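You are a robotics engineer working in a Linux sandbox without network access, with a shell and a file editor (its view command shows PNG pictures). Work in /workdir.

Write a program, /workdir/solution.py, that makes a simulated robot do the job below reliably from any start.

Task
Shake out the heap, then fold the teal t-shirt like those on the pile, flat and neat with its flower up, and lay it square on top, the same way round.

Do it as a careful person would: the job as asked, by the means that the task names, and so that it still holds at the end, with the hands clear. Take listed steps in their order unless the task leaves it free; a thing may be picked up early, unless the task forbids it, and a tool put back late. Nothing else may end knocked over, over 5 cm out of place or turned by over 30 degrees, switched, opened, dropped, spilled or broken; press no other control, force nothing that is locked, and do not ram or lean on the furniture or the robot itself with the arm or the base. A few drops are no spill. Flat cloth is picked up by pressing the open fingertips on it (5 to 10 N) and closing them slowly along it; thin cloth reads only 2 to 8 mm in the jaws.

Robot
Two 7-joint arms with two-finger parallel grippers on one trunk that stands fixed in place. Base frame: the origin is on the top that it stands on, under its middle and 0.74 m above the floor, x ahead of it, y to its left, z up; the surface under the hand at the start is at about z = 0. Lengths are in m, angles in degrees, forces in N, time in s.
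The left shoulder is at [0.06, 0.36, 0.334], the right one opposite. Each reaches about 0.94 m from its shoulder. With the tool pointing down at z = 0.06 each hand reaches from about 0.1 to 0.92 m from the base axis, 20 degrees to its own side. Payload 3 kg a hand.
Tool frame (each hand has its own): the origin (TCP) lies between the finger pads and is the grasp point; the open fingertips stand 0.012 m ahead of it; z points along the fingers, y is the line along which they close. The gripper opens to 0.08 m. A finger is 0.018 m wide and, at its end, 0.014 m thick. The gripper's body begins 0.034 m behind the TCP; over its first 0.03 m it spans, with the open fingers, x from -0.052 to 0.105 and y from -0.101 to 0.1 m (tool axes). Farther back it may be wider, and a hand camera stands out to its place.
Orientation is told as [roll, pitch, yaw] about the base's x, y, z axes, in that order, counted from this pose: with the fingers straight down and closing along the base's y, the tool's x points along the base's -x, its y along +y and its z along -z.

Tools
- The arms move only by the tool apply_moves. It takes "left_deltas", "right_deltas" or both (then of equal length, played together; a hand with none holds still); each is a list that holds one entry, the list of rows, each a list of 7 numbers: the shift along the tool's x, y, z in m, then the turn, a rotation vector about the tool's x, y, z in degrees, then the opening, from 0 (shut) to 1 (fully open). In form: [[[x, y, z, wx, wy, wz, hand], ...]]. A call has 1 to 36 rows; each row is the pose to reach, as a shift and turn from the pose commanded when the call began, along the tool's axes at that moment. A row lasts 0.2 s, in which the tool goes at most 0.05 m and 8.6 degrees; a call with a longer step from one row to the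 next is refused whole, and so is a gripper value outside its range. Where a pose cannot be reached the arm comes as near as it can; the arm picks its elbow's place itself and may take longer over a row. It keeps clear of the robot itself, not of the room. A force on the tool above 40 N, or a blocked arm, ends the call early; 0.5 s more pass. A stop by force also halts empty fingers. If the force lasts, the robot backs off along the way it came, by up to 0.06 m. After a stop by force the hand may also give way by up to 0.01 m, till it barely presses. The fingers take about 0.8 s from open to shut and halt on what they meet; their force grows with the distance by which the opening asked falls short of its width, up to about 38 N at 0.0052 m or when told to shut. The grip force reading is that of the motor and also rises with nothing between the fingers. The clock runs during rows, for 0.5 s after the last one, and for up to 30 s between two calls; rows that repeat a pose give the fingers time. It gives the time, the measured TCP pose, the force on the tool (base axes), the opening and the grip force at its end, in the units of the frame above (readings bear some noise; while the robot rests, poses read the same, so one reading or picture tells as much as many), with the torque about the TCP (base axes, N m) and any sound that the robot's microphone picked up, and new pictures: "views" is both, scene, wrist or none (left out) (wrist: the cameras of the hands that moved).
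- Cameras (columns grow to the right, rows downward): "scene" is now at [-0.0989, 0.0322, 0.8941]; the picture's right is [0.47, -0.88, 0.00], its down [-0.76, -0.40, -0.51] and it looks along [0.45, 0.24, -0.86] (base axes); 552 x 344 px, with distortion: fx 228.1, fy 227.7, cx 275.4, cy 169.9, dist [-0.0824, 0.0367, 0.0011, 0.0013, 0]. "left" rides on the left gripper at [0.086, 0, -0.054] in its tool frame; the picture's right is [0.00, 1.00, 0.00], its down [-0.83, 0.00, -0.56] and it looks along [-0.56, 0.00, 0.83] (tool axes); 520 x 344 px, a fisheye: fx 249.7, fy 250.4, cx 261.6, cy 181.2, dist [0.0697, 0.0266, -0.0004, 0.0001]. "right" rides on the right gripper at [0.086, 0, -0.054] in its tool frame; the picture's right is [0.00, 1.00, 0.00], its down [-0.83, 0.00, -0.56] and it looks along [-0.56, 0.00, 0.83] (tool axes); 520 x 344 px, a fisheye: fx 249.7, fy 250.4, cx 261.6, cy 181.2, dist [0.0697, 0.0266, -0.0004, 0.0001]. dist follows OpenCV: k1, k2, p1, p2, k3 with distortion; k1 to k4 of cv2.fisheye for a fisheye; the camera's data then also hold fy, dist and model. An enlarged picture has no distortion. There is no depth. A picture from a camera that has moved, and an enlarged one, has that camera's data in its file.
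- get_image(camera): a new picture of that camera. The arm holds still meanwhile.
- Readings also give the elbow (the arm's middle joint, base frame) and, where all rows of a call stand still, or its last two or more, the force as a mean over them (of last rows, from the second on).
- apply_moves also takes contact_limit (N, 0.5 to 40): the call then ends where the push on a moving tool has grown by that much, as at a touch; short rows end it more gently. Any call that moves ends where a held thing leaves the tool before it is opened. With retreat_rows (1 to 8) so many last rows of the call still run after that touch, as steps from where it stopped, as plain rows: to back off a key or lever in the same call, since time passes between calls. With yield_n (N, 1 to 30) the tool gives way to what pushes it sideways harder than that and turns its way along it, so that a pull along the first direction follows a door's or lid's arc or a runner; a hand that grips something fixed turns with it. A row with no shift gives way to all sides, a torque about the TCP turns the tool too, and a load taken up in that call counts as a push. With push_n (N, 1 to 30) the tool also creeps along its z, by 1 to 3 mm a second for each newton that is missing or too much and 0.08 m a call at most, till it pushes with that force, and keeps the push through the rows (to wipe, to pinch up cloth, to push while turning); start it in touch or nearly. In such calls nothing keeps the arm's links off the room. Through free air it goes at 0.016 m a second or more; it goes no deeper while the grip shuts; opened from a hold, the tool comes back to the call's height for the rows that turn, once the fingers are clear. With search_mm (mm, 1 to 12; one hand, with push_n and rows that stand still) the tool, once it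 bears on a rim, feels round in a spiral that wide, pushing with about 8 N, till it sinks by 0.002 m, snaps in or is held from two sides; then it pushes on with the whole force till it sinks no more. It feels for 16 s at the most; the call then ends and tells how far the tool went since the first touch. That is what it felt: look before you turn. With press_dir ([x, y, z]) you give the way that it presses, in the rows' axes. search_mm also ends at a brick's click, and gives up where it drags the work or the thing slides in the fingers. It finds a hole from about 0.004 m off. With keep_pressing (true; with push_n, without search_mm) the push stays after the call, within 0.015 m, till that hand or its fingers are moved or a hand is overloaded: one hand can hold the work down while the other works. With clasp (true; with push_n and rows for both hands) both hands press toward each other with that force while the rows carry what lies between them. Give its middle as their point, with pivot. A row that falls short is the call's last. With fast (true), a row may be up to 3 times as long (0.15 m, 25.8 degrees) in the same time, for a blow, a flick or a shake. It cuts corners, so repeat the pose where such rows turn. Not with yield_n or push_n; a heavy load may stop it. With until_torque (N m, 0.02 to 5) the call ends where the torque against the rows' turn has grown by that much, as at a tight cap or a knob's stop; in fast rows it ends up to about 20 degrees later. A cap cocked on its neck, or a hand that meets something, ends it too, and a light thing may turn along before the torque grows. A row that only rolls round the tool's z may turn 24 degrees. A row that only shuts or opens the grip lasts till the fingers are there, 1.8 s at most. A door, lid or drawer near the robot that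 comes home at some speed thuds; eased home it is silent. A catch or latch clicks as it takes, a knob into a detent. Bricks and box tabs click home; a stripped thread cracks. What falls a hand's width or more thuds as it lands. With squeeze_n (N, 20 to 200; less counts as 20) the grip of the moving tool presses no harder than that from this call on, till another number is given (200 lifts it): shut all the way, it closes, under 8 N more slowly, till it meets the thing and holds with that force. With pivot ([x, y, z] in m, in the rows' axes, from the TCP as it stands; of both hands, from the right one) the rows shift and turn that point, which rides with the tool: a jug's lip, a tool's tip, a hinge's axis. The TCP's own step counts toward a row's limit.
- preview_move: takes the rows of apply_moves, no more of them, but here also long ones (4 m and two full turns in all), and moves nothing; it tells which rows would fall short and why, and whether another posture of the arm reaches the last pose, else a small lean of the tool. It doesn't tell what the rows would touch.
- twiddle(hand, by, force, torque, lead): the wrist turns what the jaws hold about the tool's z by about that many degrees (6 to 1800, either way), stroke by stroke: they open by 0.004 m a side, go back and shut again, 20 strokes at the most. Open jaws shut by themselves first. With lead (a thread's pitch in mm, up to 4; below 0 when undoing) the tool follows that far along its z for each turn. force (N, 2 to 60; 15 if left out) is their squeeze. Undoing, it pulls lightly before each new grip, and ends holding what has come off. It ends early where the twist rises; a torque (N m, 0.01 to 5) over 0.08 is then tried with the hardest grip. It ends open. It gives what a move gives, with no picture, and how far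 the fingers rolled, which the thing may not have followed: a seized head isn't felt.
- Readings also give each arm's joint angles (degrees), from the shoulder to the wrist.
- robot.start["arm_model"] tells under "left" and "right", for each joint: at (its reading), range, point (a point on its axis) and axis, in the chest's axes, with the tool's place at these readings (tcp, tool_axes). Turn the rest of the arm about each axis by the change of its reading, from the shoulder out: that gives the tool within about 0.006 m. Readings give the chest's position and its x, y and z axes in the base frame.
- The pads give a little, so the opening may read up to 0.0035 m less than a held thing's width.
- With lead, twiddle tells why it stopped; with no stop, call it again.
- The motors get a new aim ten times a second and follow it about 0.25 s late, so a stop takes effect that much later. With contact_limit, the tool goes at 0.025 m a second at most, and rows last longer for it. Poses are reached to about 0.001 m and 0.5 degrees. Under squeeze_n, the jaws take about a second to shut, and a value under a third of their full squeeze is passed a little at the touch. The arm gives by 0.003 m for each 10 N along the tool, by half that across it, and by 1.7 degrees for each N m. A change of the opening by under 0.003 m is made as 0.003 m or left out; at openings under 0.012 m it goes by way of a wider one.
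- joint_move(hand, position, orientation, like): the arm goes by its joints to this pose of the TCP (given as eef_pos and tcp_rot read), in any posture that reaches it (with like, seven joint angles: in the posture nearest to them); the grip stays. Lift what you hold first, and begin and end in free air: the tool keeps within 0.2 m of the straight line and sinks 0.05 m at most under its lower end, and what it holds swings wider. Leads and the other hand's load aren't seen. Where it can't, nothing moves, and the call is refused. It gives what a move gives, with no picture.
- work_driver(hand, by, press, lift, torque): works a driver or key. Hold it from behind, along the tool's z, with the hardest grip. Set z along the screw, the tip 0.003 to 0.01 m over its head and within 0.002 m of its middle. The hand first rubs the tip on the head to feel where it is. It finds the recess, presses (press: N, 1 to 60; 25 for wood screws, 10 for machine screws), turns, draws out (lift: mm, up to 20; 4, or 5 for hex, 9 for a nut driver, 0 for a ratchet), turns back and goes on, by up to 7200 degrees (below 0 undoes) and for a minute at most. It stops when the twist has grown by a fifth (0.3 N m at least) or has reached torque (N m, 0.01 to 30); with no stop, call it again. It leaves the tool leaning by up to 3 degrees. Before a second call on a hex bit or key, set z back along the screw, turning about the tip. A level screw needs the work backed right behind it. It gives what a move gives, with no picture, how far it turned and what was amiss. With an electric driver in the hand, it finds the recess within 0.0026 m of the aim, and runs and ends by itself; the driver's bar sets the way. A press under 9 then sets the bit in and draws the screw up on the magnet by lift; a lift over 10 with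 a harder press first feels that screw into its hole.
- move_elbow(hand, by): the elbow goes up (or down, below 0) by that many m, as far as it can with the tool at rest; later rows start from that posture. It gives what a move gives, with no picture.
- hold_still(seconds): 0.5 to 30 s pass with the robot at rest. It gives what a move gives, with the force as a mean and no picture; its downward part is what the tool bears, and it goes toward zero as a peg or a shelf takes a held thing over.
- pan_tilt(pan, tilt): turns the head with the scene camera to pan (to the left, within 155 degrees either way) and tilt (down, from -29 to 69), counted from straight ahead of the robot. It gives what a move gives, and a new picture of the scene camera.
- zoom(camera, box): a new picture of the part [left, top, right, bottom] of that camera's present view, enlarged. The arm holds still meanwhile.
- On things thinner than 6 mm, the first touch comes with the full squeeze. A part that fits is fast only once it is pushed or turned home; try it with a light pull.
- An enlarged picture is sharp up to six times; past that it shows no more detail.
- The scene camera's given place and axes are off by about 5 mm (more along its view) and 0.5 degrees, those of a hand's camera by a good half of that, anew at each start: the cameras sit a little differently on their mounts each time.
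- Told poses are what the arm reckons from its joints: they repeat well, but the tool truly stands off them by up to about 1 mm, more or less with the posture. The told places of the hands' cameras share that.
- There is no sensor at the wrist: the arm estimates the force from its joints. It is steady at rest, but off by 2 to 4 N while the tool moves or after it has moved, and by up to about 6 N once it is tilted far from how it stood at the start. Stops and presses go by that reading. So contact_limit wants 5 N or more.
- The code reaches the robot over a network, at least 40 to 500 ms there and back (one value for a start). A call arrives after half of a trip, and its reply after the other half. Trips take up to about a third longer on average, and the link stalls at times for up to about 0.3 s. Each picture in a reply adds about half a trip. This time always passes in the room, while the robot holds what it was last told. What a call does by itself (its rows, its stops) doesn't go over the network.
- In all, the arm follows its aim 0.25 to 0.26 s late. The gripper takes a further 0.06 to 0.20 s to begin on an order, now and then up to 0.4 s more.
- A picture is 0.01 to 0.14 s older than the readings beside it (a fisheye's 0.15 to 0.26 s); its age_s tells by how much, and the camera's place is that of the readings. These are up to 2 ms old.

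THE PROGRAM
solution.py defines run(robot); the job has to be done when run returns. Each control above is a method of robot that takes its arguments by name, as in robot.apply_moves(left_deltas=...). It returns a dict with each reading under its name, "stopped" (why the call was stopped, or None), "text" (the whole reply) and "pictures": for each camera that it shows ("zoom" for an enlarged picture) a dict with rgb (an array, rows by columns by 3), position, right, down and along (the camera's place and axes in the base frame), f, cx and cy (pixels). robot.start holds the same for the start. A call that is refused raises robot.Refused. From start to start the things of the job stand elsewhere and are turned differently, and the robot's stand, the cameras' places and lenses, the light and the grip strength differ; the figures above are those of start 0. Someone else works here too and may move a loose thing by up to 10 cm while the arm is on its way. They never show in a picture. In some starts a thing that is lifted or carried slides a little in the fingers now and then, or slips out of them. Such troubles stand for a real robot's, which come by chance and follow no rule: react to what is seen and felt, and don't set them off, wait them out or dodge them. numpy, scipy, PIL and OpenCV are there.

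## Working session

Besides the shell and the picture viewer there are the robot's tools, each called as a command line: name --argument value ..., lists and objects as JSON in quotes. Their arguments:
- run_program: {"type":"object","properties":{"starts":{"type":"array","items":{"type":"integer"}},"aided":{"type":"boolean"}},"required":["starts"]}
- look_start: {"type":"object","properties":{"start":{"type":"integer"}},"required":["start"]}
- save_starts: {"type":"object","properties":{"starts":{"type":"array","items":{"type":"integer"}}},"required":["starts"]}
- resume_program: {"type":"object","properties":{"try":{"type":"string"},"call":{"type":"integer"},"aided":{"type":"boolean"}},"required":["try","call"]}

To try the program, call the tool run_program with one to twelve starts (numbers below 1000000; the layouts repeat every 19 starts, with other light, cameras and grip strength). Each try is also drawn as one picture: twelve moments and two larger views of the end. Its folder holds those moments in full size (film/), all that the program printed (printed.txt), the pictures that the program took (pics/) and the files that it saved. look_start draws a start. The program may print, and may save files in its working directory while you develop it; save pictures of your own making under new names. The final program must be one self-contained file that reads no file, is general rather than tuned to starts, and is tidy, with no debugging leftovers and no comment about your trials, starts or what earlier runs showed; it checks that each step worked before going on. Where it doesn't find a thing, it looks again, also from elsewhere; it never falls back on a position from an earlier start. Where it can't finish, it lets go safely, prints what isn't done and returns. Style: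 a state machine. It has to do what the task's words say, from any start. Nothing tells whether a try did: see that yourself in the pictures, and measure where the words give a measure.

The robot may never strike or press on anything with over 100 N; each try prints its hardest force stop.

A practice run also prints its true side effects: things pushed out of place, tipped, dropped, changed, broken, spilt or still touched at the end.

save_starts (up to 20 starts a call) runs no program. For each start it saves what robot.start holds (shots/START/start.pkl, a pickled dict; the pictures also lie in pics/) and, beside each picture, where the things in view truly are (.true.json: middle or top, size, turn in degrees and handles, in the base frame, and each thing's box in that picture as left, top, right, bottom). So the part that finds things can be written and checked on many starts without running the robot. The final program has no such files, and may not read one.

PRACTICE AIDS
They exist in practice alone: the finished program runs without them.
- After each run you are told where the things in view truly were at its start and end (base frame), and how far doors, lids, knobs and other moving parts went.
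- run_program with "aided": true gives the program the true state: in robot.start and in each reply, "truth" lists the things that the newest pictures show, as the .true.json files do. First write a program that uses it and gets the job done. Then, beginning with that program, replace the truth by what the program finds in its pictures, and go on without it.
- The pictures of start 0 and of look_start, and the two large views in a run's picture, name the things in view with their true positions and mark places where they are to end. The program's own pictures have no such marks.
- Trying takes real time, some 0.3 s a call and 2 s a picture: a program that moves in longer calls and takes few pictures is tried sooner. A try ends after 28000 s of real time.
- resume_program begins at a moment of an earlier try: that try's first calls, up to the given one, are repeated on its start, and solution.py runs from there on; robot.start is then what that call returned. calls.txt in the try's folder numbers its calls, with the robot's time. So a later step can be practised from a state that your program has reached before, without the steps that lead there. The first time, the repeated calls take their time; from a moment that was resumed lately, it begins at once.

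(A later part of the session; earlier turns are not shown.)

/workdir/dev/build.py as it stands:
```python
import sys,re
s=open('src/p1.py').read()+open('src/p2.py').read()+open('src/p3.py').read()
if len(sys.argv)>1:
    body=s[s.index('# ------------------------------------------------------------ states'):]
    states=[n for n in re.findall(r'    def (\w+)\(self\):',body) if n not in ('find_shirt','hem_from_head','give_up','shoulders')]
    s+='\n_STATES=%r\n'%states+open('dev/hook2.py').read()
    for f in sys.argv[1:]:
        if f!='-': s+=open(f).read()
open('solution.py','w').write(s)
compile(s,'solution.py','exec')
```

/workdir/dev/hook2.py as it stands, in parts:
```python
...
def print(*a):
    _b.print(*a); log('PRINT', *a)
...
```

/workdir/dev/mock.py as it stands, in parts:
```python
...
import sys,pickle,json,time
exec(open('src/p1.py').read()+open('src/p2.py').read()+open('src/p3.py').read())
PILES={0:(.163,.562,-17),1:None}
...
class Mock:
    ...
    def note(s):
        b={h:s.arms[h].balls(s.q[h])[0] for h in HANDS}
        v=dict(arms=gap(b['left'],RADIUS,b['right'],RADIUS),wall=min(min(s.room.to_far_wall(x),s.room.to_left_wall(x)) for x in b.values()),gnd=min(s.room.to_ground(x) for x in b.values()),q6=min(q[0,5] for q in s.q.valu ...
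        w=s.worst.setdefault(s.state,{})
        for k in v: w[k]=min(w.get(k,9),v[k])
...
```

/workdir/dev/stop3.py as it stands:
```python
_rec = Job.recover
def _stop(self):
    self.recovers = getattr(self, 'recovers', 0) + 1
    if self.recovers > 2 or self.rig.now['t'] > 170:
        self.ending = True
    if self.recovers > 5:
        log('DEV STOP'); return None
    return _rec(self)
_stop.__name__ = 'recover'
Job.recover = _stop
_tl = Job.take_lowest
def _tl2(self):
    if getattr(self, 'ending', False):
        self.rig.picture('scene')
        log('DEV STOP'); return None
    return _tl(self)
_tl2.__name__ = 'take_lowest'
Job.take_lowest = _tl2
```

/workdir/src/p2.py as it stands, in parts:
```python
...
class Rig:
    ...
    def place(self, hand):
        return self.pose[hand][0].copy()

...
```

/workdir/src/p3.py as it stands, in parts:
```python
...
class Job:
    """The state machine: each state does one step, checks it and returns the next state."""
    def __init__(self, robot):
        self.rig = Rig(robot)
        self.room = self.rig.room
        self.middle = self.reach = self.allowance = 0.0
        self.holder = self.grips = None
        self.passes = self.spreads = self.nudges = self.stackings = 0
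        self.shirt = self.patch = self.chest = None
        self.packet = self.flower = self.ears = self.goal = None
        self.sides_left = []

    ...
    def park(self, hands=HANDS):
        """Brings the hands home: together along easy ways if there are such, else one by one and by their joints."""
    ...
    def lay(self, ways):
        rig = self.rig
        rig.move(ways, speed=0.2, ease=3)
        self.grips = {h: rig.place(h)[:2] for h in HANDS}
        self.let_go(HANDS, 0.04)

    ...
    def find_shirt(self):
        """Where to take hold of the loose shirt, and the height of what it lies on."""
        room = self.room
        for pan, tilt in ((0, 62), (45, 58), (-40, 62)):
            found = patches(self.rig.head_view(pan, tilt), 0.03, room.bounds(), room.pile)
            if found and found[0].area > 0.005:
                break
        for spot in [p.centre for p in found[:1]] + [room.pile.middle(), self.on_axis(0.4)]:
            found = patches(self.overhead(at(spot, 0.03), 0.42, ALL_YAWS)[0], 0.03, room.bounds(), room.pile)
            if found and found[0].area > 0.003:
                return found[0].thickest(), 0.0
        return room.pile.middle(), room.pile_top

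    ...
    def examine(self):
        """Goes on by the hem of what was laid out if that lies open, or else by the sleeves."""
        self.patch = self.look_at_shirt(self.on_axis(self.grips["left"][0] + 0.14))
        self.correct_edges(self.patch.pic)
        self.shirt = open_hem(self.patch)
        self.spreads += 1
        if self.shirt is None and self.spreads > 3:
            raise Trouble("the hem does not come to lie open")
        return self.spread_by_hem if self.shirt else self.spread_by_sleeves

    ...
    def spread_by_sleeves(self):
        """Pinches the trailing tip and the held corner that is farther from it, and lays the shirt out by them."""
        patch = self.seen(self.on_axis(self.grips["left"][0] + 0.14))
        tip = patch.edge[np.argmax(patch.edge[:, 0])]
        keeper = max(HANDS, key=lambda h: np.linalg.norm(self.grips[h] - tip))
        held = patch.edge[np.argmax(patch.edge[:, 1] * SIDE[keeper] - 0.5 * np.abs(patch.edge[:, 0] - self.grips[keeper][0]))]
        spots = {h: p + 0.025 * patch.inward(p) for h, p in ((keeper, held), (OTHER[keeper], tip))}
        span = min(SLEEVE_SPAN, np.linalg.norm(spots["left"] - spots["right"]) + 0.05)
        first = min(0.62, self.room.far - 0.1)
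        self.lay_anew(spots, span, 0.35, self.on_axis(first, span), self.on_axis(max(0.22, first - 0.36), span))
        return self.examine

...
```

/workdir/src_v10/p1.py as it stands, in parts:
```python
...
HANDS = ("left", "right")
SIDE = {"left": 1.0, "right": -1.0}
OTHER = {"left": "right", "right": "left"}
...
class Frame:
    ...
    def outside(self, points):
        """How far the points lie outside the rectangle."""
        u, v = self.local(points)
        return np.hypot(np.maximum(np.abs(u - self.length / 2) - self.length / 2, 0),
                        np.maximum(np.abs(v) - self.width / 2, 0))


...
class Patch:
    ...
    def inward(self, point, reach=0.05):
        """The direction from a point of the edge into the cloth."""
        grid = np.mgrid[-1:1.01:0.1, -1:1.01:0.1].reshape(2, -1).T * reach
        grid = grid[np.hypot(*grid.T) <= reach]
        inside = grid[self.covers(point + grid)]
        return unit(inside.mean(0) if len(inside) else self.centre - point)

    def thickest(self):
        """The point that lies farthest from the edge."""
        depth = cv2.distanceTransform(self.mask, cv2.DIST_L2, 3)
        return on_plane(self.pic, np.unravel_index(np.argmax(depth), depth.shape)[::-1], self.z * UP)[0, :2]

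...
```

View /workdir/pics/m.png

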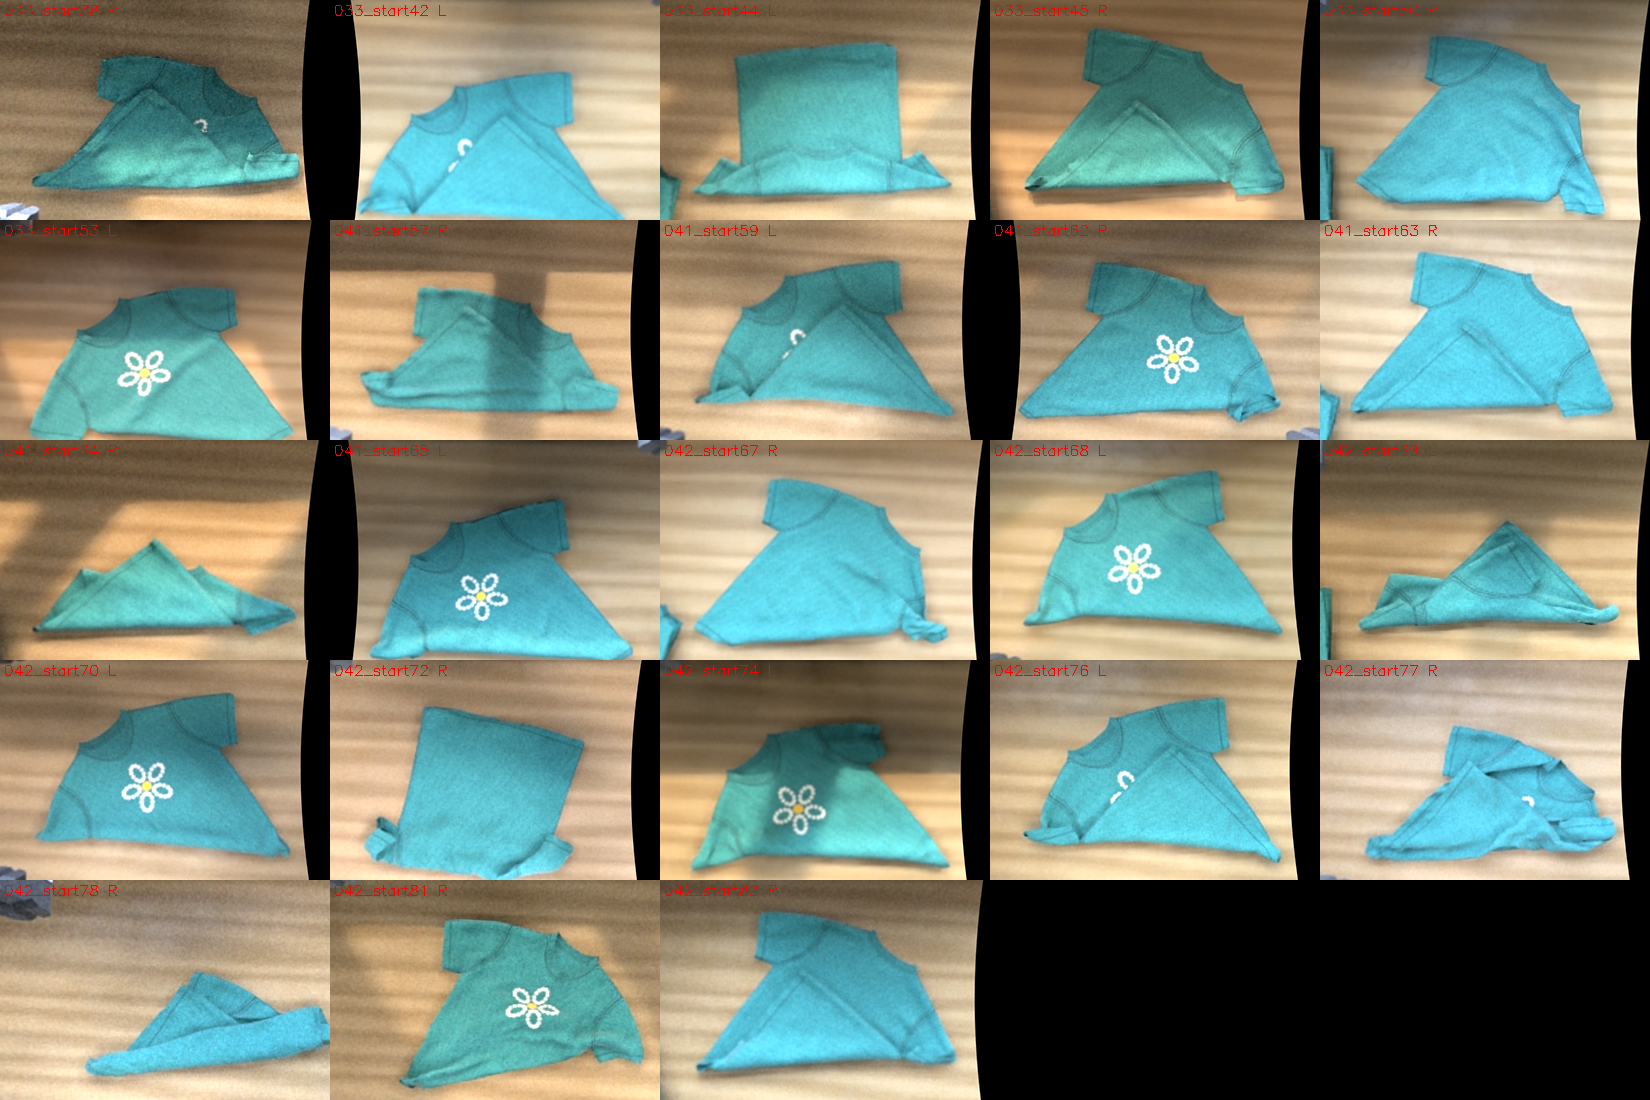

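```bash
cd /workdir; python3 - <<'E'
def sub(f,a,b):
    s=open(f).read(); assert s.count(a)==1,(a,s.count(a)); open(f,'w').write(s.replace(a,b))
p3='src/p3.py'
sub(p3,'''        keeper = max(HANDS, key=lambda h: np.linalg.norm(self.grips[h] - tip))
        held = patch.edge[np.argmax(patch.edge[:, 1] * SIDE[keeper] - 0.5 * np.abs(patch.edge[:, 0] - self.grips[keeper][0]))]
        spots = {h: p + 0.025 * patch.inward(p) for h, p in ((keeper, held), (OTHER[keeper], tip))}
''','''        xs, ys = patch.edge.T
        ends = {h: patch.edge[np.argmax(SIDE[h] * ys - 0.5 * np.abs(xs - self.laid_to))] for h in HANDS}
        keeper = max(HANDS, key=lambda h: np.linalg.norm(ends[h] - tip))
        spots = {h: p + 0.025 * patch.inward(p) for h, p in ((keeper, ends[keeper]), (OTHER[keeper], tip))}
''')
s=open(p3).read()
s=s.replace('self.grips["left"][0]','self.laid_to').replace('self.grips = {h: rig.place(h)[:2] for h in HANDS}','self.laid_to = rig.place("left")[0]')
s=s.replace('''        self.middle = self.reach = self.allowance = 0.0
        self.holder = self.grips = None
''','''        self.middle = self.reach = self.laid_to = self.allowance = 0.0
        self.holder = None
''')
open(p3,'w').write(s)
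sub(p3,'''            if found and found[0].area > 0.003:
''','''            if found and found[0].area > 0.003 and room.pile.outside(found[0].thickest()) > 0.045:
''')
E
grep -n grips src/*.py dev/mock.py dev/fz*.py; time sh dev/all.sh F | grep -v release
```

```text
0 F turned 4 10 ok t=274 calls=142 middle=0.00 top=0.042 {'arms': (0.025, 'spread_by_hem'), 'wall': (0.018, 'fold_side'), 'q6': (9.0, 'survey'), 'gnd': (0.017, 'fold_side'), 'own': (0.07, 'turn_over')}
1 F turned 4 7 ok t=270 calls=142 middle=0.00 top=0.042 {'arms': (0.017, 'fold_side'), 'wall': (0.019, 'fold_side'), 'q6': (8.969, 'fold_side'), 'gnd': (0.017, 'fold_side'), 'own': (0.069, 'turn_over')}
2 F turned 4 9 ok t=275 calls=142 middle=0.00 top=0.042 {'arms': (0.025, 'spread_by_hem'), 'wall': (0.018, 'fold_side'), 'q6': (5.271, 'spread_by_hem'), 'gnd': (0.017, 'fold_side'), 'own': (0.063, 'turn_over')}
3 F turned 4 6 ok t=271 calls=142 middle=0.00 top=0.042 {'arms': (0.016, 'fold_side'), 'wall': (0.019, 'fold_side'), 'q6': (8.959, 'fold_side'), 'gnd': (0.017, 'fold_side'), 'own': (0.069, 'turn_over')}
4 F turned 4 6 ok t=282 calls=146 middle=0.00 top=0.042 {'arms': (0.02, 'fold_side'), 'wall': (0.017, 'fold_side'), 'q6': (6.589, 'fold_side'), 'gnd': (0.017, 'fold_side'), 'own': (0.043, 'fold_side')}
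5 F turned 4 7 ok t=273 calls=142 middle=0.00 top=0.042 {'arms': (0.019, 'fold_side'), 'wall': (0.019, 'fold_side'), 'q6': (7.923, 'fold_side'), 'gnd': (0.017, 'fold_side'), 'own': (0.069, 'turn_over')}
6 F turned 4 11 ok t=286 calls=149 middle=-0.16 top=0.042 {'arms': (0.02, 'turn_over'), 'wall': (-0.001, 'survey'), 'q6': (4.074, 'fold_side'), 'gnd': (0.007, 'fold_side'), 'own': (0.029, 'tow')}
7 F turned 4 12 ok t=285 calls=151 middle=-0.19 top=0.042 {'arms': (0.026, 'turn_over'), 'wall': (0.022, 'fold_side'), 'q6': (-0.467, 'fold_side'), 'gnd': (0.016, 'spread_by_sleeves'), 'own': (0.024, 'fold_side')}
8 F turned 4 7 ok t=280 calls=143 middle=0.00 top=0.042 {'arms': (0.018, 'spread_by_hem'), 'wall': (-0.008, 'survey'), 'q6': (4.355, 'spread_by_hem'), 'gnd': (0.011, 'fold_half'), 'own': (0.044, 'fold_side')}
9 F turned 4 10 ok t=282 calls=147 middle=-0.14 top=0.042 {'arms': (0.025, 'turn_over'), 'wall': (0.018, 'fold_side'), 'q6': (6.249, 'fold_side'), 'gnd': (0.005, 'spread_by_sleeves'), 'own': (0.021, 'tow')}
10 F turned 4 10 ok t=286 calls=147 middle=-0.20 top=0.042 {'arms': (0.026, 'fold_side'), 'wall': (0.022, 'fold_side'), 'q6': (-1.492, 'fold_side'), 'gnd': (0.005, 'fold_side'), 'own': (0.045, 'turn_over')}
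11 F turned 4 7 ok t=270 calls=142 middle=0.00 top=0.042 {'arms': (0.017, 'fold_side'), 'wall': (0.019, 'fold_side'), 'q6': (8.989, 'fold_side'), 'gnd': (0.017, 'fold_side'), 'own': (0.069, 'turn_over')}
12 F turned 4 8 ok t=279 calls=145 middle=-0.15 top=0.042 {'arms': (0.026, 'fold_side'), 'wall': (0.015, 'turn_over'), 'q6': (1.989, 'fold_side'), 'gnd': (0.005, 'fold_side'), 'own': (0.021, 'fold_side')}
13 F turned 4 7 ok t=271 calls=142 middle=0.00 top=0.042 {'arms': (0.017, 'fold_side'), 'wall': (0.018, 'fold_side'), 'q6': (9.0, 'survey'), 'gnd': (0.017, 'fold_side'), 'own': (0.069, 'turn_over')}
14 F turned 4 10 ok t=283 calls=146 middle=-0.16 top=0.042 {'arms': (0.02, 'fold_side'), 'wall': (0.018, 'fold_side'), 'q6': (3.463, 'fold_side'), 'gnd': (0.005, 'turn_over'), 'own': (0.039, 'tow')}
15 F turned 4 7 ok t=281 calls=147 middle=0.00 top=0.042 {'arms': (0.018, 'fold_half'), 'wall': (0.017, 'fold_side'), 'q6': (6.616, 'fold_side'), 'gnd': (0.017, 'fold_side'), 'own': (0.059, 'turn_over')}
16 F turned 4 9 ok t=281 calls=144 middle=-0.20 top=0.042 {'arms': (0.024, 'fold_side'), 'wall': (0.018, 'fold_side'), 'q6': (-0.887, 'fold_side'), 'gnd': (0.005, 'spread_by_hem'), 'own': (0.047, 'turn_over')}
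17 F turned 4 5 ok t=271 calls=140 middle=0.00 top=0.042 {'arms': (0.022, 'turn_over'), 'wall': (0.016, 'survey'), 'q6': (4.391, 'fold_side'), 'gnd': (0.011, 'fold_half'), 'own': (0.051, 'turn_over')}
18 F turned 4 10 ok t=274 calls=143 middle=0.00 top=0.042 {'arms': (0.025, 'spread_by_hem'), 'wall': (0.018, 'fold_side'), 'q6': (5.243, 'spread_by_hem'), 'gnd': (0.017, 'fold_side'), 'own': (0.063, 'turn_over')}
real	3m14.832s
user	5m41.510s
sys	0m6.886s
```

```bash
cd /workdir; (OMP_NUM_THREADS=1 python3 dev/mock.py STUVR 0 4 6 > /tmp/a.txt 2>&1 &  OMP_NUM_THREADS=1 python3 dev/mock.py STUVR 12 8 7 > /tmp/b.txt 2>&1; wait); cat /tmp/a.txt /tmp/b.txt | grep -v release | cut -c1-200
```

```text
0 S  3 6 ok t=214 calls=114 middle=0.00 top=0.042 {'arms': (0.036, 'spread_by_hem'), 'wall': (0.016, 'fold_side'), 'q6': (8.462, 'fold_side'), 'gnd': (0.017, 'fold_side'), 'own': (0.05, 'spread_by_hem
0 T  3 8 ok t=215 calls=115 middle=0.00 top=0.042 {'arms': (0.045, 'fold_side'), 'wall': (0.018, 'fold_side'), 'q6': (9.0, 'survey'), 'gnd': (0.017, 'spread_by_hem'), 'own': (0.079, 'fold_side')}
0 U TROUBLE in spread_by_shoulders there is no room to pinch the sleeves ['spread_by_shoulders:1377', 'lay_anew:1289', 'best:904']
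0 V  3 7 ok t=213 calls=114 middle=0.00 top=0.042 {'arms': (0.034, 'fold_side'), 'wall': (0.018, 'fold_side'), 'q6': (8.544, 'fold_side'), 'gnd': (0.017, 'spread_by_hem'), 'own': (0.099, 'check_packet
0 R  5 9 ok t=268 calls=140 middle=0.00 top=0.042 {'arms': (0.041, 'spread_by_hem'), 'wall': (0.018, 'fold_side'), 'q6': (4.303, 'spread_by_hem'), 'gnd': (0.017, 'fold_side'), 'own': (0.079, 'fold_sid
4 S  3 7 ok t=222 calls=120 middle=0.00 top=0.042 {'arms': (0.026, 'fold_side'), 'wall': (0.017, 'fold_side'), 'q6': (1.152, 'fold_side'), 'gnd': (0.017, 'spread_by_hem'), 'own': (0.042, 'fold_side')}
4 T  3 5 ok t=217 calls=118 middle=0.00 top=0.042 {'arms': (0.024, 'spread_by_hem'), 'wall': (0.017, 'fold_side'), 'q6': (-23.449, 'spread_by_hem'), 'gnd': (0.012, 'fold_half'), 'own': (0.029, 'fold_s
4 U  3 6 ok t=223 calls=121 middle=0.00 top=0.042 {'arms': (0.024, 'fold_side'), 'wall': (0.01, 'spread_by_hem'), 'q6': (8.39, 'fold_side'), 'gnd': (0.011, 'fold_half'), 'own': (0.052, 'fold_side')}
4 V  5 5 ok t=244 calls=130 middle=0.00 top=0.042 {'arms': (0.02, 'fold_side'), 'wall': (0.017, 'fold_side'), 'q6': (6.582, 'fold_side'), 'gnd': (0.011, 'fold_half'), 'own': (0.048, 'fold_side')}
4 R  5 7 ok t=278 calls=144 middle=0.00 top=0.042 {'arms': (0.022, 'fold_side'), 'wall': (0.017, 'fold_side'), 'q6': (5.467, 'spread_by_hem'), 'gnd': (0.017, 'fold_side'), 'own': (0.074, 'spread_by_co
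6 S  5 8 ok t=246 calls=131 middle=-0.16 top=0.042 {'arms': (0.035, 'fold_side'), 'wall': (-0.001, 'survey'), 'q6': (6.941, 'fold_side'), 'gnd': (0.006, 'fold_side'), 'own': (0.028, 'tow')}
6 T  3 8 ok t=229 calls=124 middle=-0.16 top=0.042 {'arms': (0.025, 'spread_by_hem'), 'wall': (-0.001, 'survey'), 'q6': (3.378, 'spread_by_hem'), 'gnd': (0.006, 'fold_side'), 'own': (0.028, 'tow')}
6 U TROUBLE in spread_by_shoulders there is no room to pinch the sleeves ['spread_by_shoulders:1377', 'lay_anew:1289', 'best:904']
6 V  3 8 ok t=226 calls=123 middle=-0.16 top=0.042 {'arms': (0.035, 'fold_side'), 'wall': (-0.001, 'survey'), 'q6': (6.941, 'fold_side'), 'gnd': (0.006, 'fold_side'), 'own': (0.028, 'tow')}
6 R  5 11 ok t=282 calls=148 middle=-0.16 top=0.042 {'arms': (0.024, 'spread_by_hem'), 'wall': (-0.001, 'survey'), 'q6': (8.18, 'fold_side'), 'gnd': (0.006, 'fold_side'), 'own': (0.028, 'tow')}
12 S  5 7 ok t=246 calls=130 middle=-0.15 top=0.042 {'arms': (0.027, 'fold_side'), 'wall': (0.016, 'fold_side'), 'q6': (1.901, 'fold_side'), 'gnd': (0.005, 'fold_side'), 'own': (0.032, 'fold_side')}
12 T  3 7 ok t=229 calls=124 middle=-0.15 top=0.042 {'arms': (0.026, 'spread_by_hem'), 'wall': (0.016, 'fold_side'), 'q6': (1.901, 'fold_side'), 'gnd': (0.005, 'fold_side'), 'own': (0.032, 'fold_side'
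12 U TROUBLE in spread_by_shoulders there is no room to pinch the sleeves ['spread_by_shoulders:1377', 'lay_anew:1289', 'best:904']
12 V  3 7 ok t=227 calls=123 middle=-0.15 top=0.042 {'arms': (0.029, 'fold_side'), 'wall': (0.013, 'spread_by_hem'), 'q6': (1.901, 'fold_side'), 'gnd': (0.005, 'fold_side'), 'own': (0.032, 'fold_side'
12 R  5 9 ok t=282 calls=148 middle=-0.15 top=0.042 {'arms': (0.029, 'fold_side'), 'wall': (0.016, 'fold_side'), 'q6': (1.901, 'fold_side'), 'gnd': (0.005, 'fold_side'), 'own': (0.032, 'fold_side')}
8 S  3 5 ok t=215 calls=116 middle=0.00 top=0.042 {'arms': (0.025, 'spread_by_hem'), 'wall': (-0.008, 'survey'), 'q6': (-6.845, 'fold_side'), 'gnd': (0.011, 'fold_half'), 'own': (0.031, 'fold_side')}
8 T  3 5 ok t=215 calls=116 middle=0.00 top=0.042 {'arms': (0.025, 'spread_by_hem'), 'wall': (-0.008, 'survey'), 'q6': (-24.037, 'spread_by_hem'), 'gnd': (0.011, 'fold_half'), 'own': (0.031, 'fold_sid
8 U  3 5 ok t=217 calls=114 middle=0.00 top=0.042 {'arms': (0.026, 'fold_side'), 'wall': (-0.008, 'survey'), 'q6': (1.185, 'fold_side'), 'gnd': (0.017, 'fold_side'), 'own': (0.039, 'fold_side')}
8 V  3 4 ok t=216 calls=114 middle=0.00 top=0.042 {'arms': (0.017, 'fold_side'), 'wall': (-0.008, 'survey'), 'q6': (-5.166, 'fold_side'), 'gnd': (0.011, 'fold_half'), 'own': (0.042, 'fold_side')}
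8 R  5 4 ok t=268 calls=139 middle=0.00 top=0.042 {'arms': (0.018, 'fold_side'), 'wall': (-0.008, 'survey'), 'q6': (-4.768, 'fold_side'), 'gnd': (0.011, 'fold_half'), 'own': (0.04, 'fold_side')}
7 S  5 10 ok t=251 calls=135 middle=-0.19 top=0.042 {'arms': (0.02, 'fold_side'), 'wall': (0.013, 'spread_by_hem'), 'q6': (-2.464, 'fold_side'), 'gnd': (0.016, 'spread_by_sleeves'), 'own': (0.059, 'to
7 T  3 9 ok t=233 calls=127 middle=-0.19 top=0.042 {'arms': (0.02, 'fold_side'), 'wall': (0.022, 'spread_by_hem'), 'q6': (-3.056, 'fold_side'), 'gnd': (0.015, 'spread_by_hem'), 'own': (0.059, 'tow')}
7 U  5 10 ok t=256 calls=136 middle=-0.19 top=0.042 {'arms': (0.037, 'fold_side'), 'wall': (0.018, 'fold_side'), 'q6': (-2.464, 'fold_side'), 'gnd': (0.016, 'spread_by_sleeves'), 'own': (0.048, 'fold_
7 V  3 9 ok t=232 calls=126 middle=-0.19 top=0.042 {'arms': (0.02, 'fold_side'), 'wall': (0.022, 'fold_side'), 'q6': (-3.056, 'fold_side'), 'gnd': (0.014, 'spread_by_hem'), 'own': (0.059, 'tow')}
7 R  5 11 ok t=285 calls=150 middle=-0.19 top=0.042 {'arms': (0.02, 'fold_side'), 'wall': (0.018, 'fold_side'), 'q6': (-2.464, 'fold_side'), 'gnd': (0.016, 'spread_by_sleeves'), 'own': (0.059, 'tow')}
```

```bash
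cd /workdir; cat > /tmp/t1.py <<'E'
exec(open('dev/mock.py').read().split("if __name__")[0])
for n in (6,8,25,27):
    m=Mock(n,'N'); m.state='s'; m.note(); print(n,'start',round(m.worst['s']['wall'],3),[m.start[h+'_eef_pos'] for h in HANDS]); m.state='p'; job=Job(m); job.park(); print('   park',round(m.worst['p']['wall'],3))
E
python3 /tmp/t1.py; python3 dev/build.py dev/stop3.py dev/trace.py
```

```text
6 start -0.001 [[0.6065, -0.0181, 0.3031], [0.6943, -0.3594, 0.3033]]
   park -0.001
8 start -0.043 [[0.4486, 0.5001, 0.3392], [0.6363, 0.0149, 0.3421]]
   park -0.008
25 start -0.001 [[0.5516, -0.0546, 0.3652], [0.6947, -0.3601, 0.2408]]
   park -0.001
27 start 0.063 [[0.3574, 0.4971, 0.3444], [0.5305, 0.099, 0.3089]]
   park 0.098
```

run_program --starts '[84,85,86,87,88,90,91,92,93,94,96,98]' --aided true

```text
start 84: the program ran to its end; ended at 234 s after 115 calls; force stops 0; side effects: none; picture: runs/044_start84/film.png
truly, at the start (base frame, m): teal t-shirt middle [0.106, 0.091, 0.032], its own corners (two of the hem, then the upper outer ends) [[0.185, 0.095, 0.001], [0.113, 0.086, 0.001], [0.057, 0.189, 0.001], [0.161, 0.014, 0.001]], the middle of its top edge [0.022, 0.113, 0.005], 21% lying open; purple cloth middle [0.417, 0.684, 0.016], its own corners [[0.383, 0.796, 0.001], [0.329, 0.661, 0.013], [0.391, 0.526, 0.022], [0.528, 0.707, 0.001]], 37% lying open; folded teal t-shirt middle [0.181, 0.567, 0.031], turned -86.0 degrees; folded teal t-shirt middle [0.193, 0.573, 0.01], turned -89.0 degrees
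truly, at the end (base frame, m): teal t-shirt middle [0.166, 0.568, 0.055], its own corners (two of the hem, then the upper outer ends) [[0.225, 0.596, 0.054], [0.239, 0.541, 0.052], [0.192, 0.536, 0.051], [0.216, 0.64, 0.047]], the middle of its top edge [0.293, 0.554, 0.043], 29% lying open; window handle middle [0.679, -0.093, 0.587], turned to 0.0 degrees (shut 0.0, open 90.0)
truly, parts that move: window handle turns from 0 (shut) to 90 (open) degrees: 0 at the start, 0 to 0 on the way, 0 at the end
The shirt lies folded on the pile.

start 85: the program ran to its end; ended at 346 s after 155 calls; force stops 0; side effects: tee is still touched; picture: runs/044_start85/film.png
truly, at the start (base frame, m): teal t-shirt middle [0.212, -0.191, 0.032], its own corners (two of the hem, then the upper outer ends) [[0.133, -0.195, 0.001], [0.205, -0.186, 0.001], [0.262, -0.289, 0.001], [0.157, -0.114, 0.001]], the middle of its top edge [0.296, -0.213, 0.005], 20% lying open
truly, at the end (base frame, m): teal t-shirt middle [0.462, -0.124, 0.61], its own corners (two of the hem, then the upper outer ends) [[0.498, -0.072, 0.633], [0.517, -0.081, 0.618], [0.494, -0.129, 0.608], [0.489, -0.106, 0.641]], the middle of its top edge [0.491, -0.129, 0.653], 13% lying open; purple cloth middle [0.517, 0.384, 0.016], its own corners [[0.483, 0.496, 0.001], [0.429, 0.361, 0.013], [0.491, 0.226, 0.022], [0.628, 0.407, 0.001]], 37% lying open; folded teal t-shirt middle [0.245, 0.2, 0.031], turned -106.0 degrees; folded teal t-shirt middle [0.255, 0.201, 0.01], turned -108.0 degrees; window handle middle [0.779, -0.393, 0.587], turned to 0.0 degrees (shut 0.0, open 90.0)
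truly, parts that move: window handle turns from 0 (shut) to 90 (open) degrees: 0 at the start, 0 to 0 on the way, 0 at the end
check_packet: the top of the packet does not lie smooth and straight
The shirt lies folded on the pile.

start 86: the program ran to its end; ended at 535 s after 217 calls; force stops 0; side effects: none; picture: runs/044_start86/film.png
truly, at the start (base frame, m): teal t-shirt middle [0.209, -0.187, 0.035], its own corners (two of the hem, then the upper outer ends) [[0.216, -0.143, 0.001], [0.236, -0.193, 0.002], [0.219, -0.302, 0.001], [0.151, -0.147, 0.001]], the middle of its top edge [0.208, -0.216, 0.056], 18% lying open
truly, at the end (base frame, m): teal t-shirt middle [0.181, 0.156, 0.052], its own corners (two of the hem, then the upper outer ends) [[0.263, 0.149, 0.051], [0.214, 0.102, 0.05], [0.223, 0.082, 0.06], [0.191, 0.143, 0.047]], the middle of its top edge [0.284, 0.081, 0.043], 31% lying open; purple cloth middle [0.517, 0.384, 0.016], its own corners [[0.483, 0.496, 0.001], [0.429, 0.361, 0.013], [0.491, 0.226, 0.022], [0.628, 0.407, 0.001]], 37% lying open; folded teal t-shirt middle [0.223, 0.153, 0.031], turned -111.0 degrees; folded teal t-shirt middle [0.233, 0.157, 0.01], turned -114.0 degrees
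truly, parts that move: window handle turns from 0 (shut) to 90 (open) degrees: 0 at the start, 0 to 0 on the way, 0 at the end
check_stack: the packet does not lie smooth and square on the pile
grab: the shirt lies out of reach
grab: the shirt lies out of reach
grab: the shirt lies out of reach
grab: the shirt lies out of reach
grab: the shirt lies out of reach
The shirt lies folded on the pile.

start 87: the program ran to its end; ended at 308 s after 144 calls; force stops 0; side effects: tee is still touched; picture: runs/044_start87/film.png
truly, at the start (base frame, m): teal t-shirt middle [0.212, 0.109, 0.032], its own corners (two of the hem, then the upper outer ends) [[0.133, 0.105, 0.001], [0.205, 0.114, 0.001], [0.261, 0.011, 0.001], [0.157, 0.186, 0.001]], the middle of its top edge [0.296, 0.087, 0.005], 20% lying open; window handle middle [0.779, -0.093, 0.587], turned to 0.0 degrees (shut 0.0, open 90.0); folded teal t-shirt middle [0.248, 0.52, 0.031], turned -97.0 degrees; purple cloth middle [0.517, 0.684, 0.016], its own corners [[0.483, 0.796, 0.001], [0.429, 0.661, 0.013], [0.491, 0.526, 0.022], [0.628, 0.707, 0.001]], 37% lying open; folded teal t-shirt middle [0.258, 0.516, 0.01], turned -99.0 degrees
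truly, at the end (base frame, m): teal t-shirt middle [0.453, -0.003, 0.523], its own corners (two of the hem, then the upper outer ends) [[0.459, -0.014, 0.342], [0.376, 0.007, 0.307], [0.505, -0.027, 0.449], [0.479, -0.019, 0.607]], the middle of its top edge [0.481, -0.067, 0.639], 12% lying open; window handle middle [0.779, -0.093, 0.587], turned to 0.0 degrees (shut 0.0, open 90.0)
truly, parts that move: window handle turns from 0 (shut) to 90 (open) degrees: 0 at the start, 0 to 0 on the way, 0 at the end
check_stack: the packet does not lie smooth and square on the pile
The shirt lies folded on the pile.

start 88: the program ran to its end; ended at 186 s after 81 calls; force stops 0; side effects: tee is still touched; picture: runs/044_start88/film.png
truly, at the start (base frame, m): teal t-shirt middle [0.209, -0.187, 0.035], its own corners (two of the hem, then the upper outer ends) [[0.216, -0.143, 0.001], [0.236, -0.193, 0.002], [0.219, -0.302, 0.001], [0.151, -0.147, 0.001]], the middle of its top edge [0.208, -0.216, 0.056], 18% lying open
truly, at the end (base frame, m): teal t-shirt middle [0.462, -0.171, 0.439], its own corners (two of the hem, then the upper outer ends) [[0.407, -0.192, 0.204], [0.556, -0.21, 0.351], [0.472, -0.122, 0.619], [0.493, -0.147, 0.268]], the middle of its top edge [0.42, -0.128, 0.509], 10% lying open; window handle middle [0.779, -0.393, 0.587], turned to 0.0 degrees (shut 0.0, open 90.0)
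truly, parts that move: window handle turns from 0 (shut) to 90 (open) degrees: 0 at the start, 0 to 0 on the way, 0 at the end
spread_by_sleeves: a pinch failed: the jaws are empty
spread_by_sleeves: the shirt slipped out of the fingers
The shirt lies folded on the pile.

start 90: the program ran to its end; ended at 629 s after 250 calls; force stops 0; side effects: tee is still touched; picture: runs/044_start90/film.png
truly, at the start (base frame, m): teal t-shirt middle [0.209, -0.187, 0.035], its own corners (two of the hem, then the upper outer ends) [[0.216, -0.143, 0.001], [0.236, -0.193, 0.002], [0.219, -0.302, 0.001], [0.151, -0.147, 0.001]], the middle of its top edge [0.208, -0.216, 0.056], 18% lying open
truly, at the end (base frame, m): teal t-shirt middle [0.457, -0.202, 0.53], its own corners (two of the hem, then the upper outer ends) [[0.427, -0.17, 0.331], [0.476, -0.187, 0.316], [0.453, -0.187, 0.625], [0.481, -0.17, 0.586]], the middle of its top edge [0.483, -0.136, 0.669], 11% lying open; purple cloth middle [0.517, 0.384, 0.016], its own corners [[0.483, 0.496, 0.001], [0.429, 0.361, 0.013], [0.491, 0.226, 0.022], [0.628, 0.407, 0.001]], 37% lying open; window handle middle [0.779, -0.393, 0.587], turned to 0.0 degrees (shut 0.0, open 90.0); folded teal t-shirt middle [0.238, 0.146, 0.031], turned -91.0 degrees; folded teal t-shirt middle [0.248, 0.148, 0.01], turned -94.0 degrees
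truly, parts that move: window handle turns from 0 (shut) to 90 (open) degrees: 0 at the start, 0 to 0 on the way, 0 at the end
spread_by_hem: there is no room to lay the shirt out
check_stack: the packet does not lie smooth and square on the pile
The shirt lies folded on the pile.

start 91: the program ran to its end; ended at 303 s after 125 calls; force stops 0; side effects: tee is still touched; picture: runs/044_start91/film.png
truly, at the start (base frame, m): teal t-shirt middle [0.106, 0.091, 0.032], its own corners (two of the hem, then the upper outer ends) [[0.185, 0.095, 0.001], [0.113, 0.086, 0.001], [0.057, 0.189, 0.001], [0.161, 0.014, 0.001]], the middle of its top edge [0.022, 0.113, 0.005], 21% lying open; purple cloth middle [0.417, 0.684, 0.016], its own corners [[0.383, 0.796, 0.001], [0.329, 0.661, 0.013], [0.391, 0.526, 0.022], [0.528, 0.707, 0.001]], 37% lying open; folded teal t-shirt middle [0.106, 0.573, 0.031], turned -121.0 degrees; folded teal t-shirt middle [0.115, 0.576, 0.01], turned -123.0 degrees
truly, at the end (base frame, m): teal t-shirt middle [0.361, 0.008, 0.581], its own corners (two of the hem, then the upper outer ends) [[0.373, 0.045, 0.477], [0.433, 0.016, 0.614], [0.365, -0.024, 0.534], [0.398, 0.047, 0.593]], the middle of its top edge [0.421, -0.016, 0.609], 12% lying open; window handle middle [0.679, -0.093, 0.587], turned to 0.0 degrees (shut 0.0, open 90.0)
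truly, parts that move: window handle turns from 0 (shut) to 90 (open) degrees: 0 at the start, 0 to 0 on the way, 0 at the end
check_packet: the packet is not square
The shirt lies folded on the pile.

start 92: the program ran to its end; ended at 356 s after 158 calls; force stops 0; side effects: tee is still touched; picture: runs/044_start92/film.png
truly, at the start (base frame, m): teal t-shirt middle [0.212, -0.191, 0.032], its own corners (two of the hem, then the upper outer ends) [[0.133, -0.195, 0.001], [0.205, -0.186, 0.001], [0.262, -0.289, 0.001], [0.157, -0.114, 0.001]], the middle of its top edge [0.296, -0.213, 0.005], 20% lying open
truly, at the end (base frame, m): teal t-shirt middle [0.461, -0.165, 0.61], its own corners (two of the hem, then the upper outer ends) [[0.497, -0.115, 0.612], [0.512, -0.128, 0.637], [0.507, -0.151, 0.605], [0.49, -0.125, 0.598]], the middle of its top edge [0.521, -0.126, 0.639], 13% lying open; purple cloth middle [0.517, 0.384, 0.016], its own corners [[0.483, 0.496, 0.001], [0.429, 0.361, 0.013], [0.491, 0.226, 0.022], [0.628, 0.407, 0.001]], 37% lying open; window handle middle [0.779, -0.393, 0.587], turned to 0.0 degrees (shut 0.0, open 90.0); folded teal t-shirt middle [0.233, 0.139, 0.031], turned -97.0 degrees; folded teal t-shirt middle [0.243, 0.136, 0.01], turned -99.0 degrees
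truly, parts that move: window handle turns from 0 (shut) to 90 (open) degrees: 0 at the start, 0 to 0 on the way, 0 at the end
check_packet: the top of the packet does not lie smooth and straight
The shirt lies folded on the pile.

start 93: the program ran to its end; ended at 292 s after 128 calls; force stops 0; side effects: none; picture: runs/044_start93/film.png
truly, at the start (base frame, m): teal t-shirt middle [0.112, 0.109, 0.032], its own corners (two of the hem, then the upper outer ends) [[0.033, 0.105, 0.001], [0.105, 0.114, 0.001], [0.161, 0.011, 0.001], [0.057, 0.186, 0.001]], the middle of its top edge [0.196, 0.087, 0.005], 20% lying open; purple cloth middle [0.417, 0.684, 0.016], its own corners [[0.383, 0.796, 0.001], [0.329, 0.661, 0.013], [0.391, 0.526, 0.022], [0.528, 0.707, 0.001]], 37% lying open; folded teal t-shirt middle [0.16, 0.569, 0.031], turned -98.0 degrees; folded teal t-shirt middle [0.17, 0.565, 0.01], turned -100.0 degrees
truly, at the end (base frame, m): teal t-shirt middle [0.137, 0.575, 0.055], its own corners (two of the hem, then the upper outer ends) [[0.188, 0.599, 0.05], [0.2, 0.544, 0.051], [0.158, 0.537, 0.056], [0.192, 0.63, 0.053]], the middle of its top edge [0.26, 0.548, 0.043], 30% lying open; window handle middle [0.679, -0.093, 0.587], turned to 0.0 degrees (shut 0.0, open 90.0)
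truly, parts that move: window handle turns from 0 (shut) to 90 (open) degrees: 0 at the start, 0 to 0 on the way, 0 at the end
The shirt lies folded on the pile.

start 94: the program ran to its end; ended at 331 s after 138 calls; force stops 0; side effects: tee is still touched; picture: runs/044_start94/film.png
truly, at the start (base frame, m): teal t-shirt middle [0.209, 0.087, 0.035], its own corners (two of the hem, then the upper outer ends) [[0.202, 0.043, 0.001], [0.182, 0.093, 0.002], [0.199, 0.203, 0.001], [0.267, 0.047, 0.001]], the middle of its top edge [0.21, 0.117, 0.056], 18% lying open; folded teal t-shirt middle [0.251, 0.513, 0.031], turned -107.0 degrees; folded teal t-shirt middle [0.26, 0.514, 0.01], turned -109.0 degrees; purple cloth middle [0.518, 0.683, 0.016], its own corners [[0.483, 0.795, 0.001], [0.429, 0.661, 0.013], [0.491, 0.526, 0.022], [0.628, 0.707, 0.001]], 37% lying open
truly, at the end (base frame, m): teal t-shirt middle [0.463, -0.008, 0.513], its own corners (two of the hem, then the upper outer ends) [[0.475, -0.026, 0.339], [0.388, 0.024, 0.287], [0.476, -0.056, 0.423], [0.492, -0.02, 0.652]], the middle of its top edge [0.446, -0.064, 0.627], 10% lying open; window handle middle [0.779, -0.094, 0.587], turned to 0.0 degrees (shut 0.0, open 90.0)
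truly, parts that move: window handle turns from 0 (shut) to 90 (open) degrees: 0 at the start, 0 to 0 on the way, 0 at the end
check_stack: the packet does not lie smooth and square on the pile
The shirt lies folded on the pile.

start 96: the program ran to its end; ended at 187 s after 98 calls; force stops 0; side effects: tee is still touched; picture: runs/044_start96/film.png
truly, at the start (base frame, m): teal t-shirt middle [0.209, 0.113, 0.035], its own corners (two of the hem, then the upper outer ends) [[0.216, 0.157, 0.001], [0.236, 0.107, 0.002], [0.219, -0.002, 0.001], [0.151, 0.153, 0.001]], the middle of its top edge [0.208, 0.084, 0.056], 18% lying open; folded teal t-shirt middle [0.249, 0.513, 0.031], turned -102.0 degrees; folded teal t-shirt middle [0.258, 0.511, 0.01], turned -104.0 degrees; purple cloth middle [0.517, 0.684, 0.016], its own corners [[0.483, 0.796, 0.001], [0.429, 0.661, 0.013], [0.491, 0.526, 0.022], [0.628, 0.707, 0.001]], 37% lying open
truly, at the end (base frame, m): teal t-shirt middle [0.439, -0.119, 0.418], its own corners (two of the hem, then the upper outer ends) [[0.514, 0.017, 0.423], [0.479, -0.007, 0.637], [0.452, -0.081, 0.326], [0.414, -0.183, 0.232]], the middle of its top edge [0.434, -0.274, 0.355], 17% lying open; window handle middle [0.779, -0.093, 0.587], turned to 0.0 degrees (shut 0.0, open 90.0)
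truly, parts that move: window handle turns from 0 (shut) to 90 (open) degrees: 0 at the start, 0 to 0 on the way, 0 at the end
spread_by_sleeves: a move was stopped (stopped in row 4 (right hand): the held thing left the tool; the commanded pose is now the measured one)
take_lowest: the lowest tip was not caught
The shirt lies folded on the pile.

start 98: the program ran to its end; ended at 578 s after 268 calls; force stops 0; side effects: tee is still touched; picture: runs/044_start98/film.png
truly, at the start (base frame, m): teal t-shirt middle [0.206, 0.091, 0.032], its own corners (two of the hem, then the upper outer ends) [[0.285, 0.095, 0.001], [0.213, 0.086, 0.001], [0.157, 0.189, 0.001], [0.261, 0.014, 0.001]], the middle of its top edge [0.122, 0.113, 0.005], 21% lying open; purple cloth middle [0.518, 0.683, 0.016], its own corners [[0.483, 0.795, 0.001], [0.429, 0.661, 0.013], [0.491, 0.526, 0.022], [0.628, 0.707, 0.001]], 37% lying open; folded teal t-shirt middle [0.182, 0.556, 0.031], turned -100.0 degrees; folded teal t-shirt middle [0.192, 0.553, 0.01], turned -102.0 degrees
truly, at the end (base frame, m): teal t-shirt middle [0.459, -0.006, 0.514], its own corners (two of the hem, then the upper outer ends) [[0.468, -0.042, 0.349], [0.458, 0.061, 0.284], [0.458, -0.05, 0.413], [0.472, -0.023, 0.675]], the middle of its top edge [0.484, -0.067, 0.625], 10% lying open; window handle middle [0.779, -0.094, 0.587], turned to 0.0 degrees (shut 0.0, open 90.0)
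truly, parts that move: window handle turns from 0 (shut) to 90 (open) degrees: 0 at the start, 0 to 0 on the way, 0 at the end
fold_side: a pinch failed: the jaws are empty
fold_side: a pinch failed: the jaws are empty
fold_side: a pinch failed: the jaws are empty
spread_by_hem: a pinch failed: a move was stopped (stopped in row 10 (right hand): the held thing left the tool; the commanded pose is now the measured one)
check_stack: the packet does not lie smooth and square on the pile
The shirt lies folded on the pile.
```

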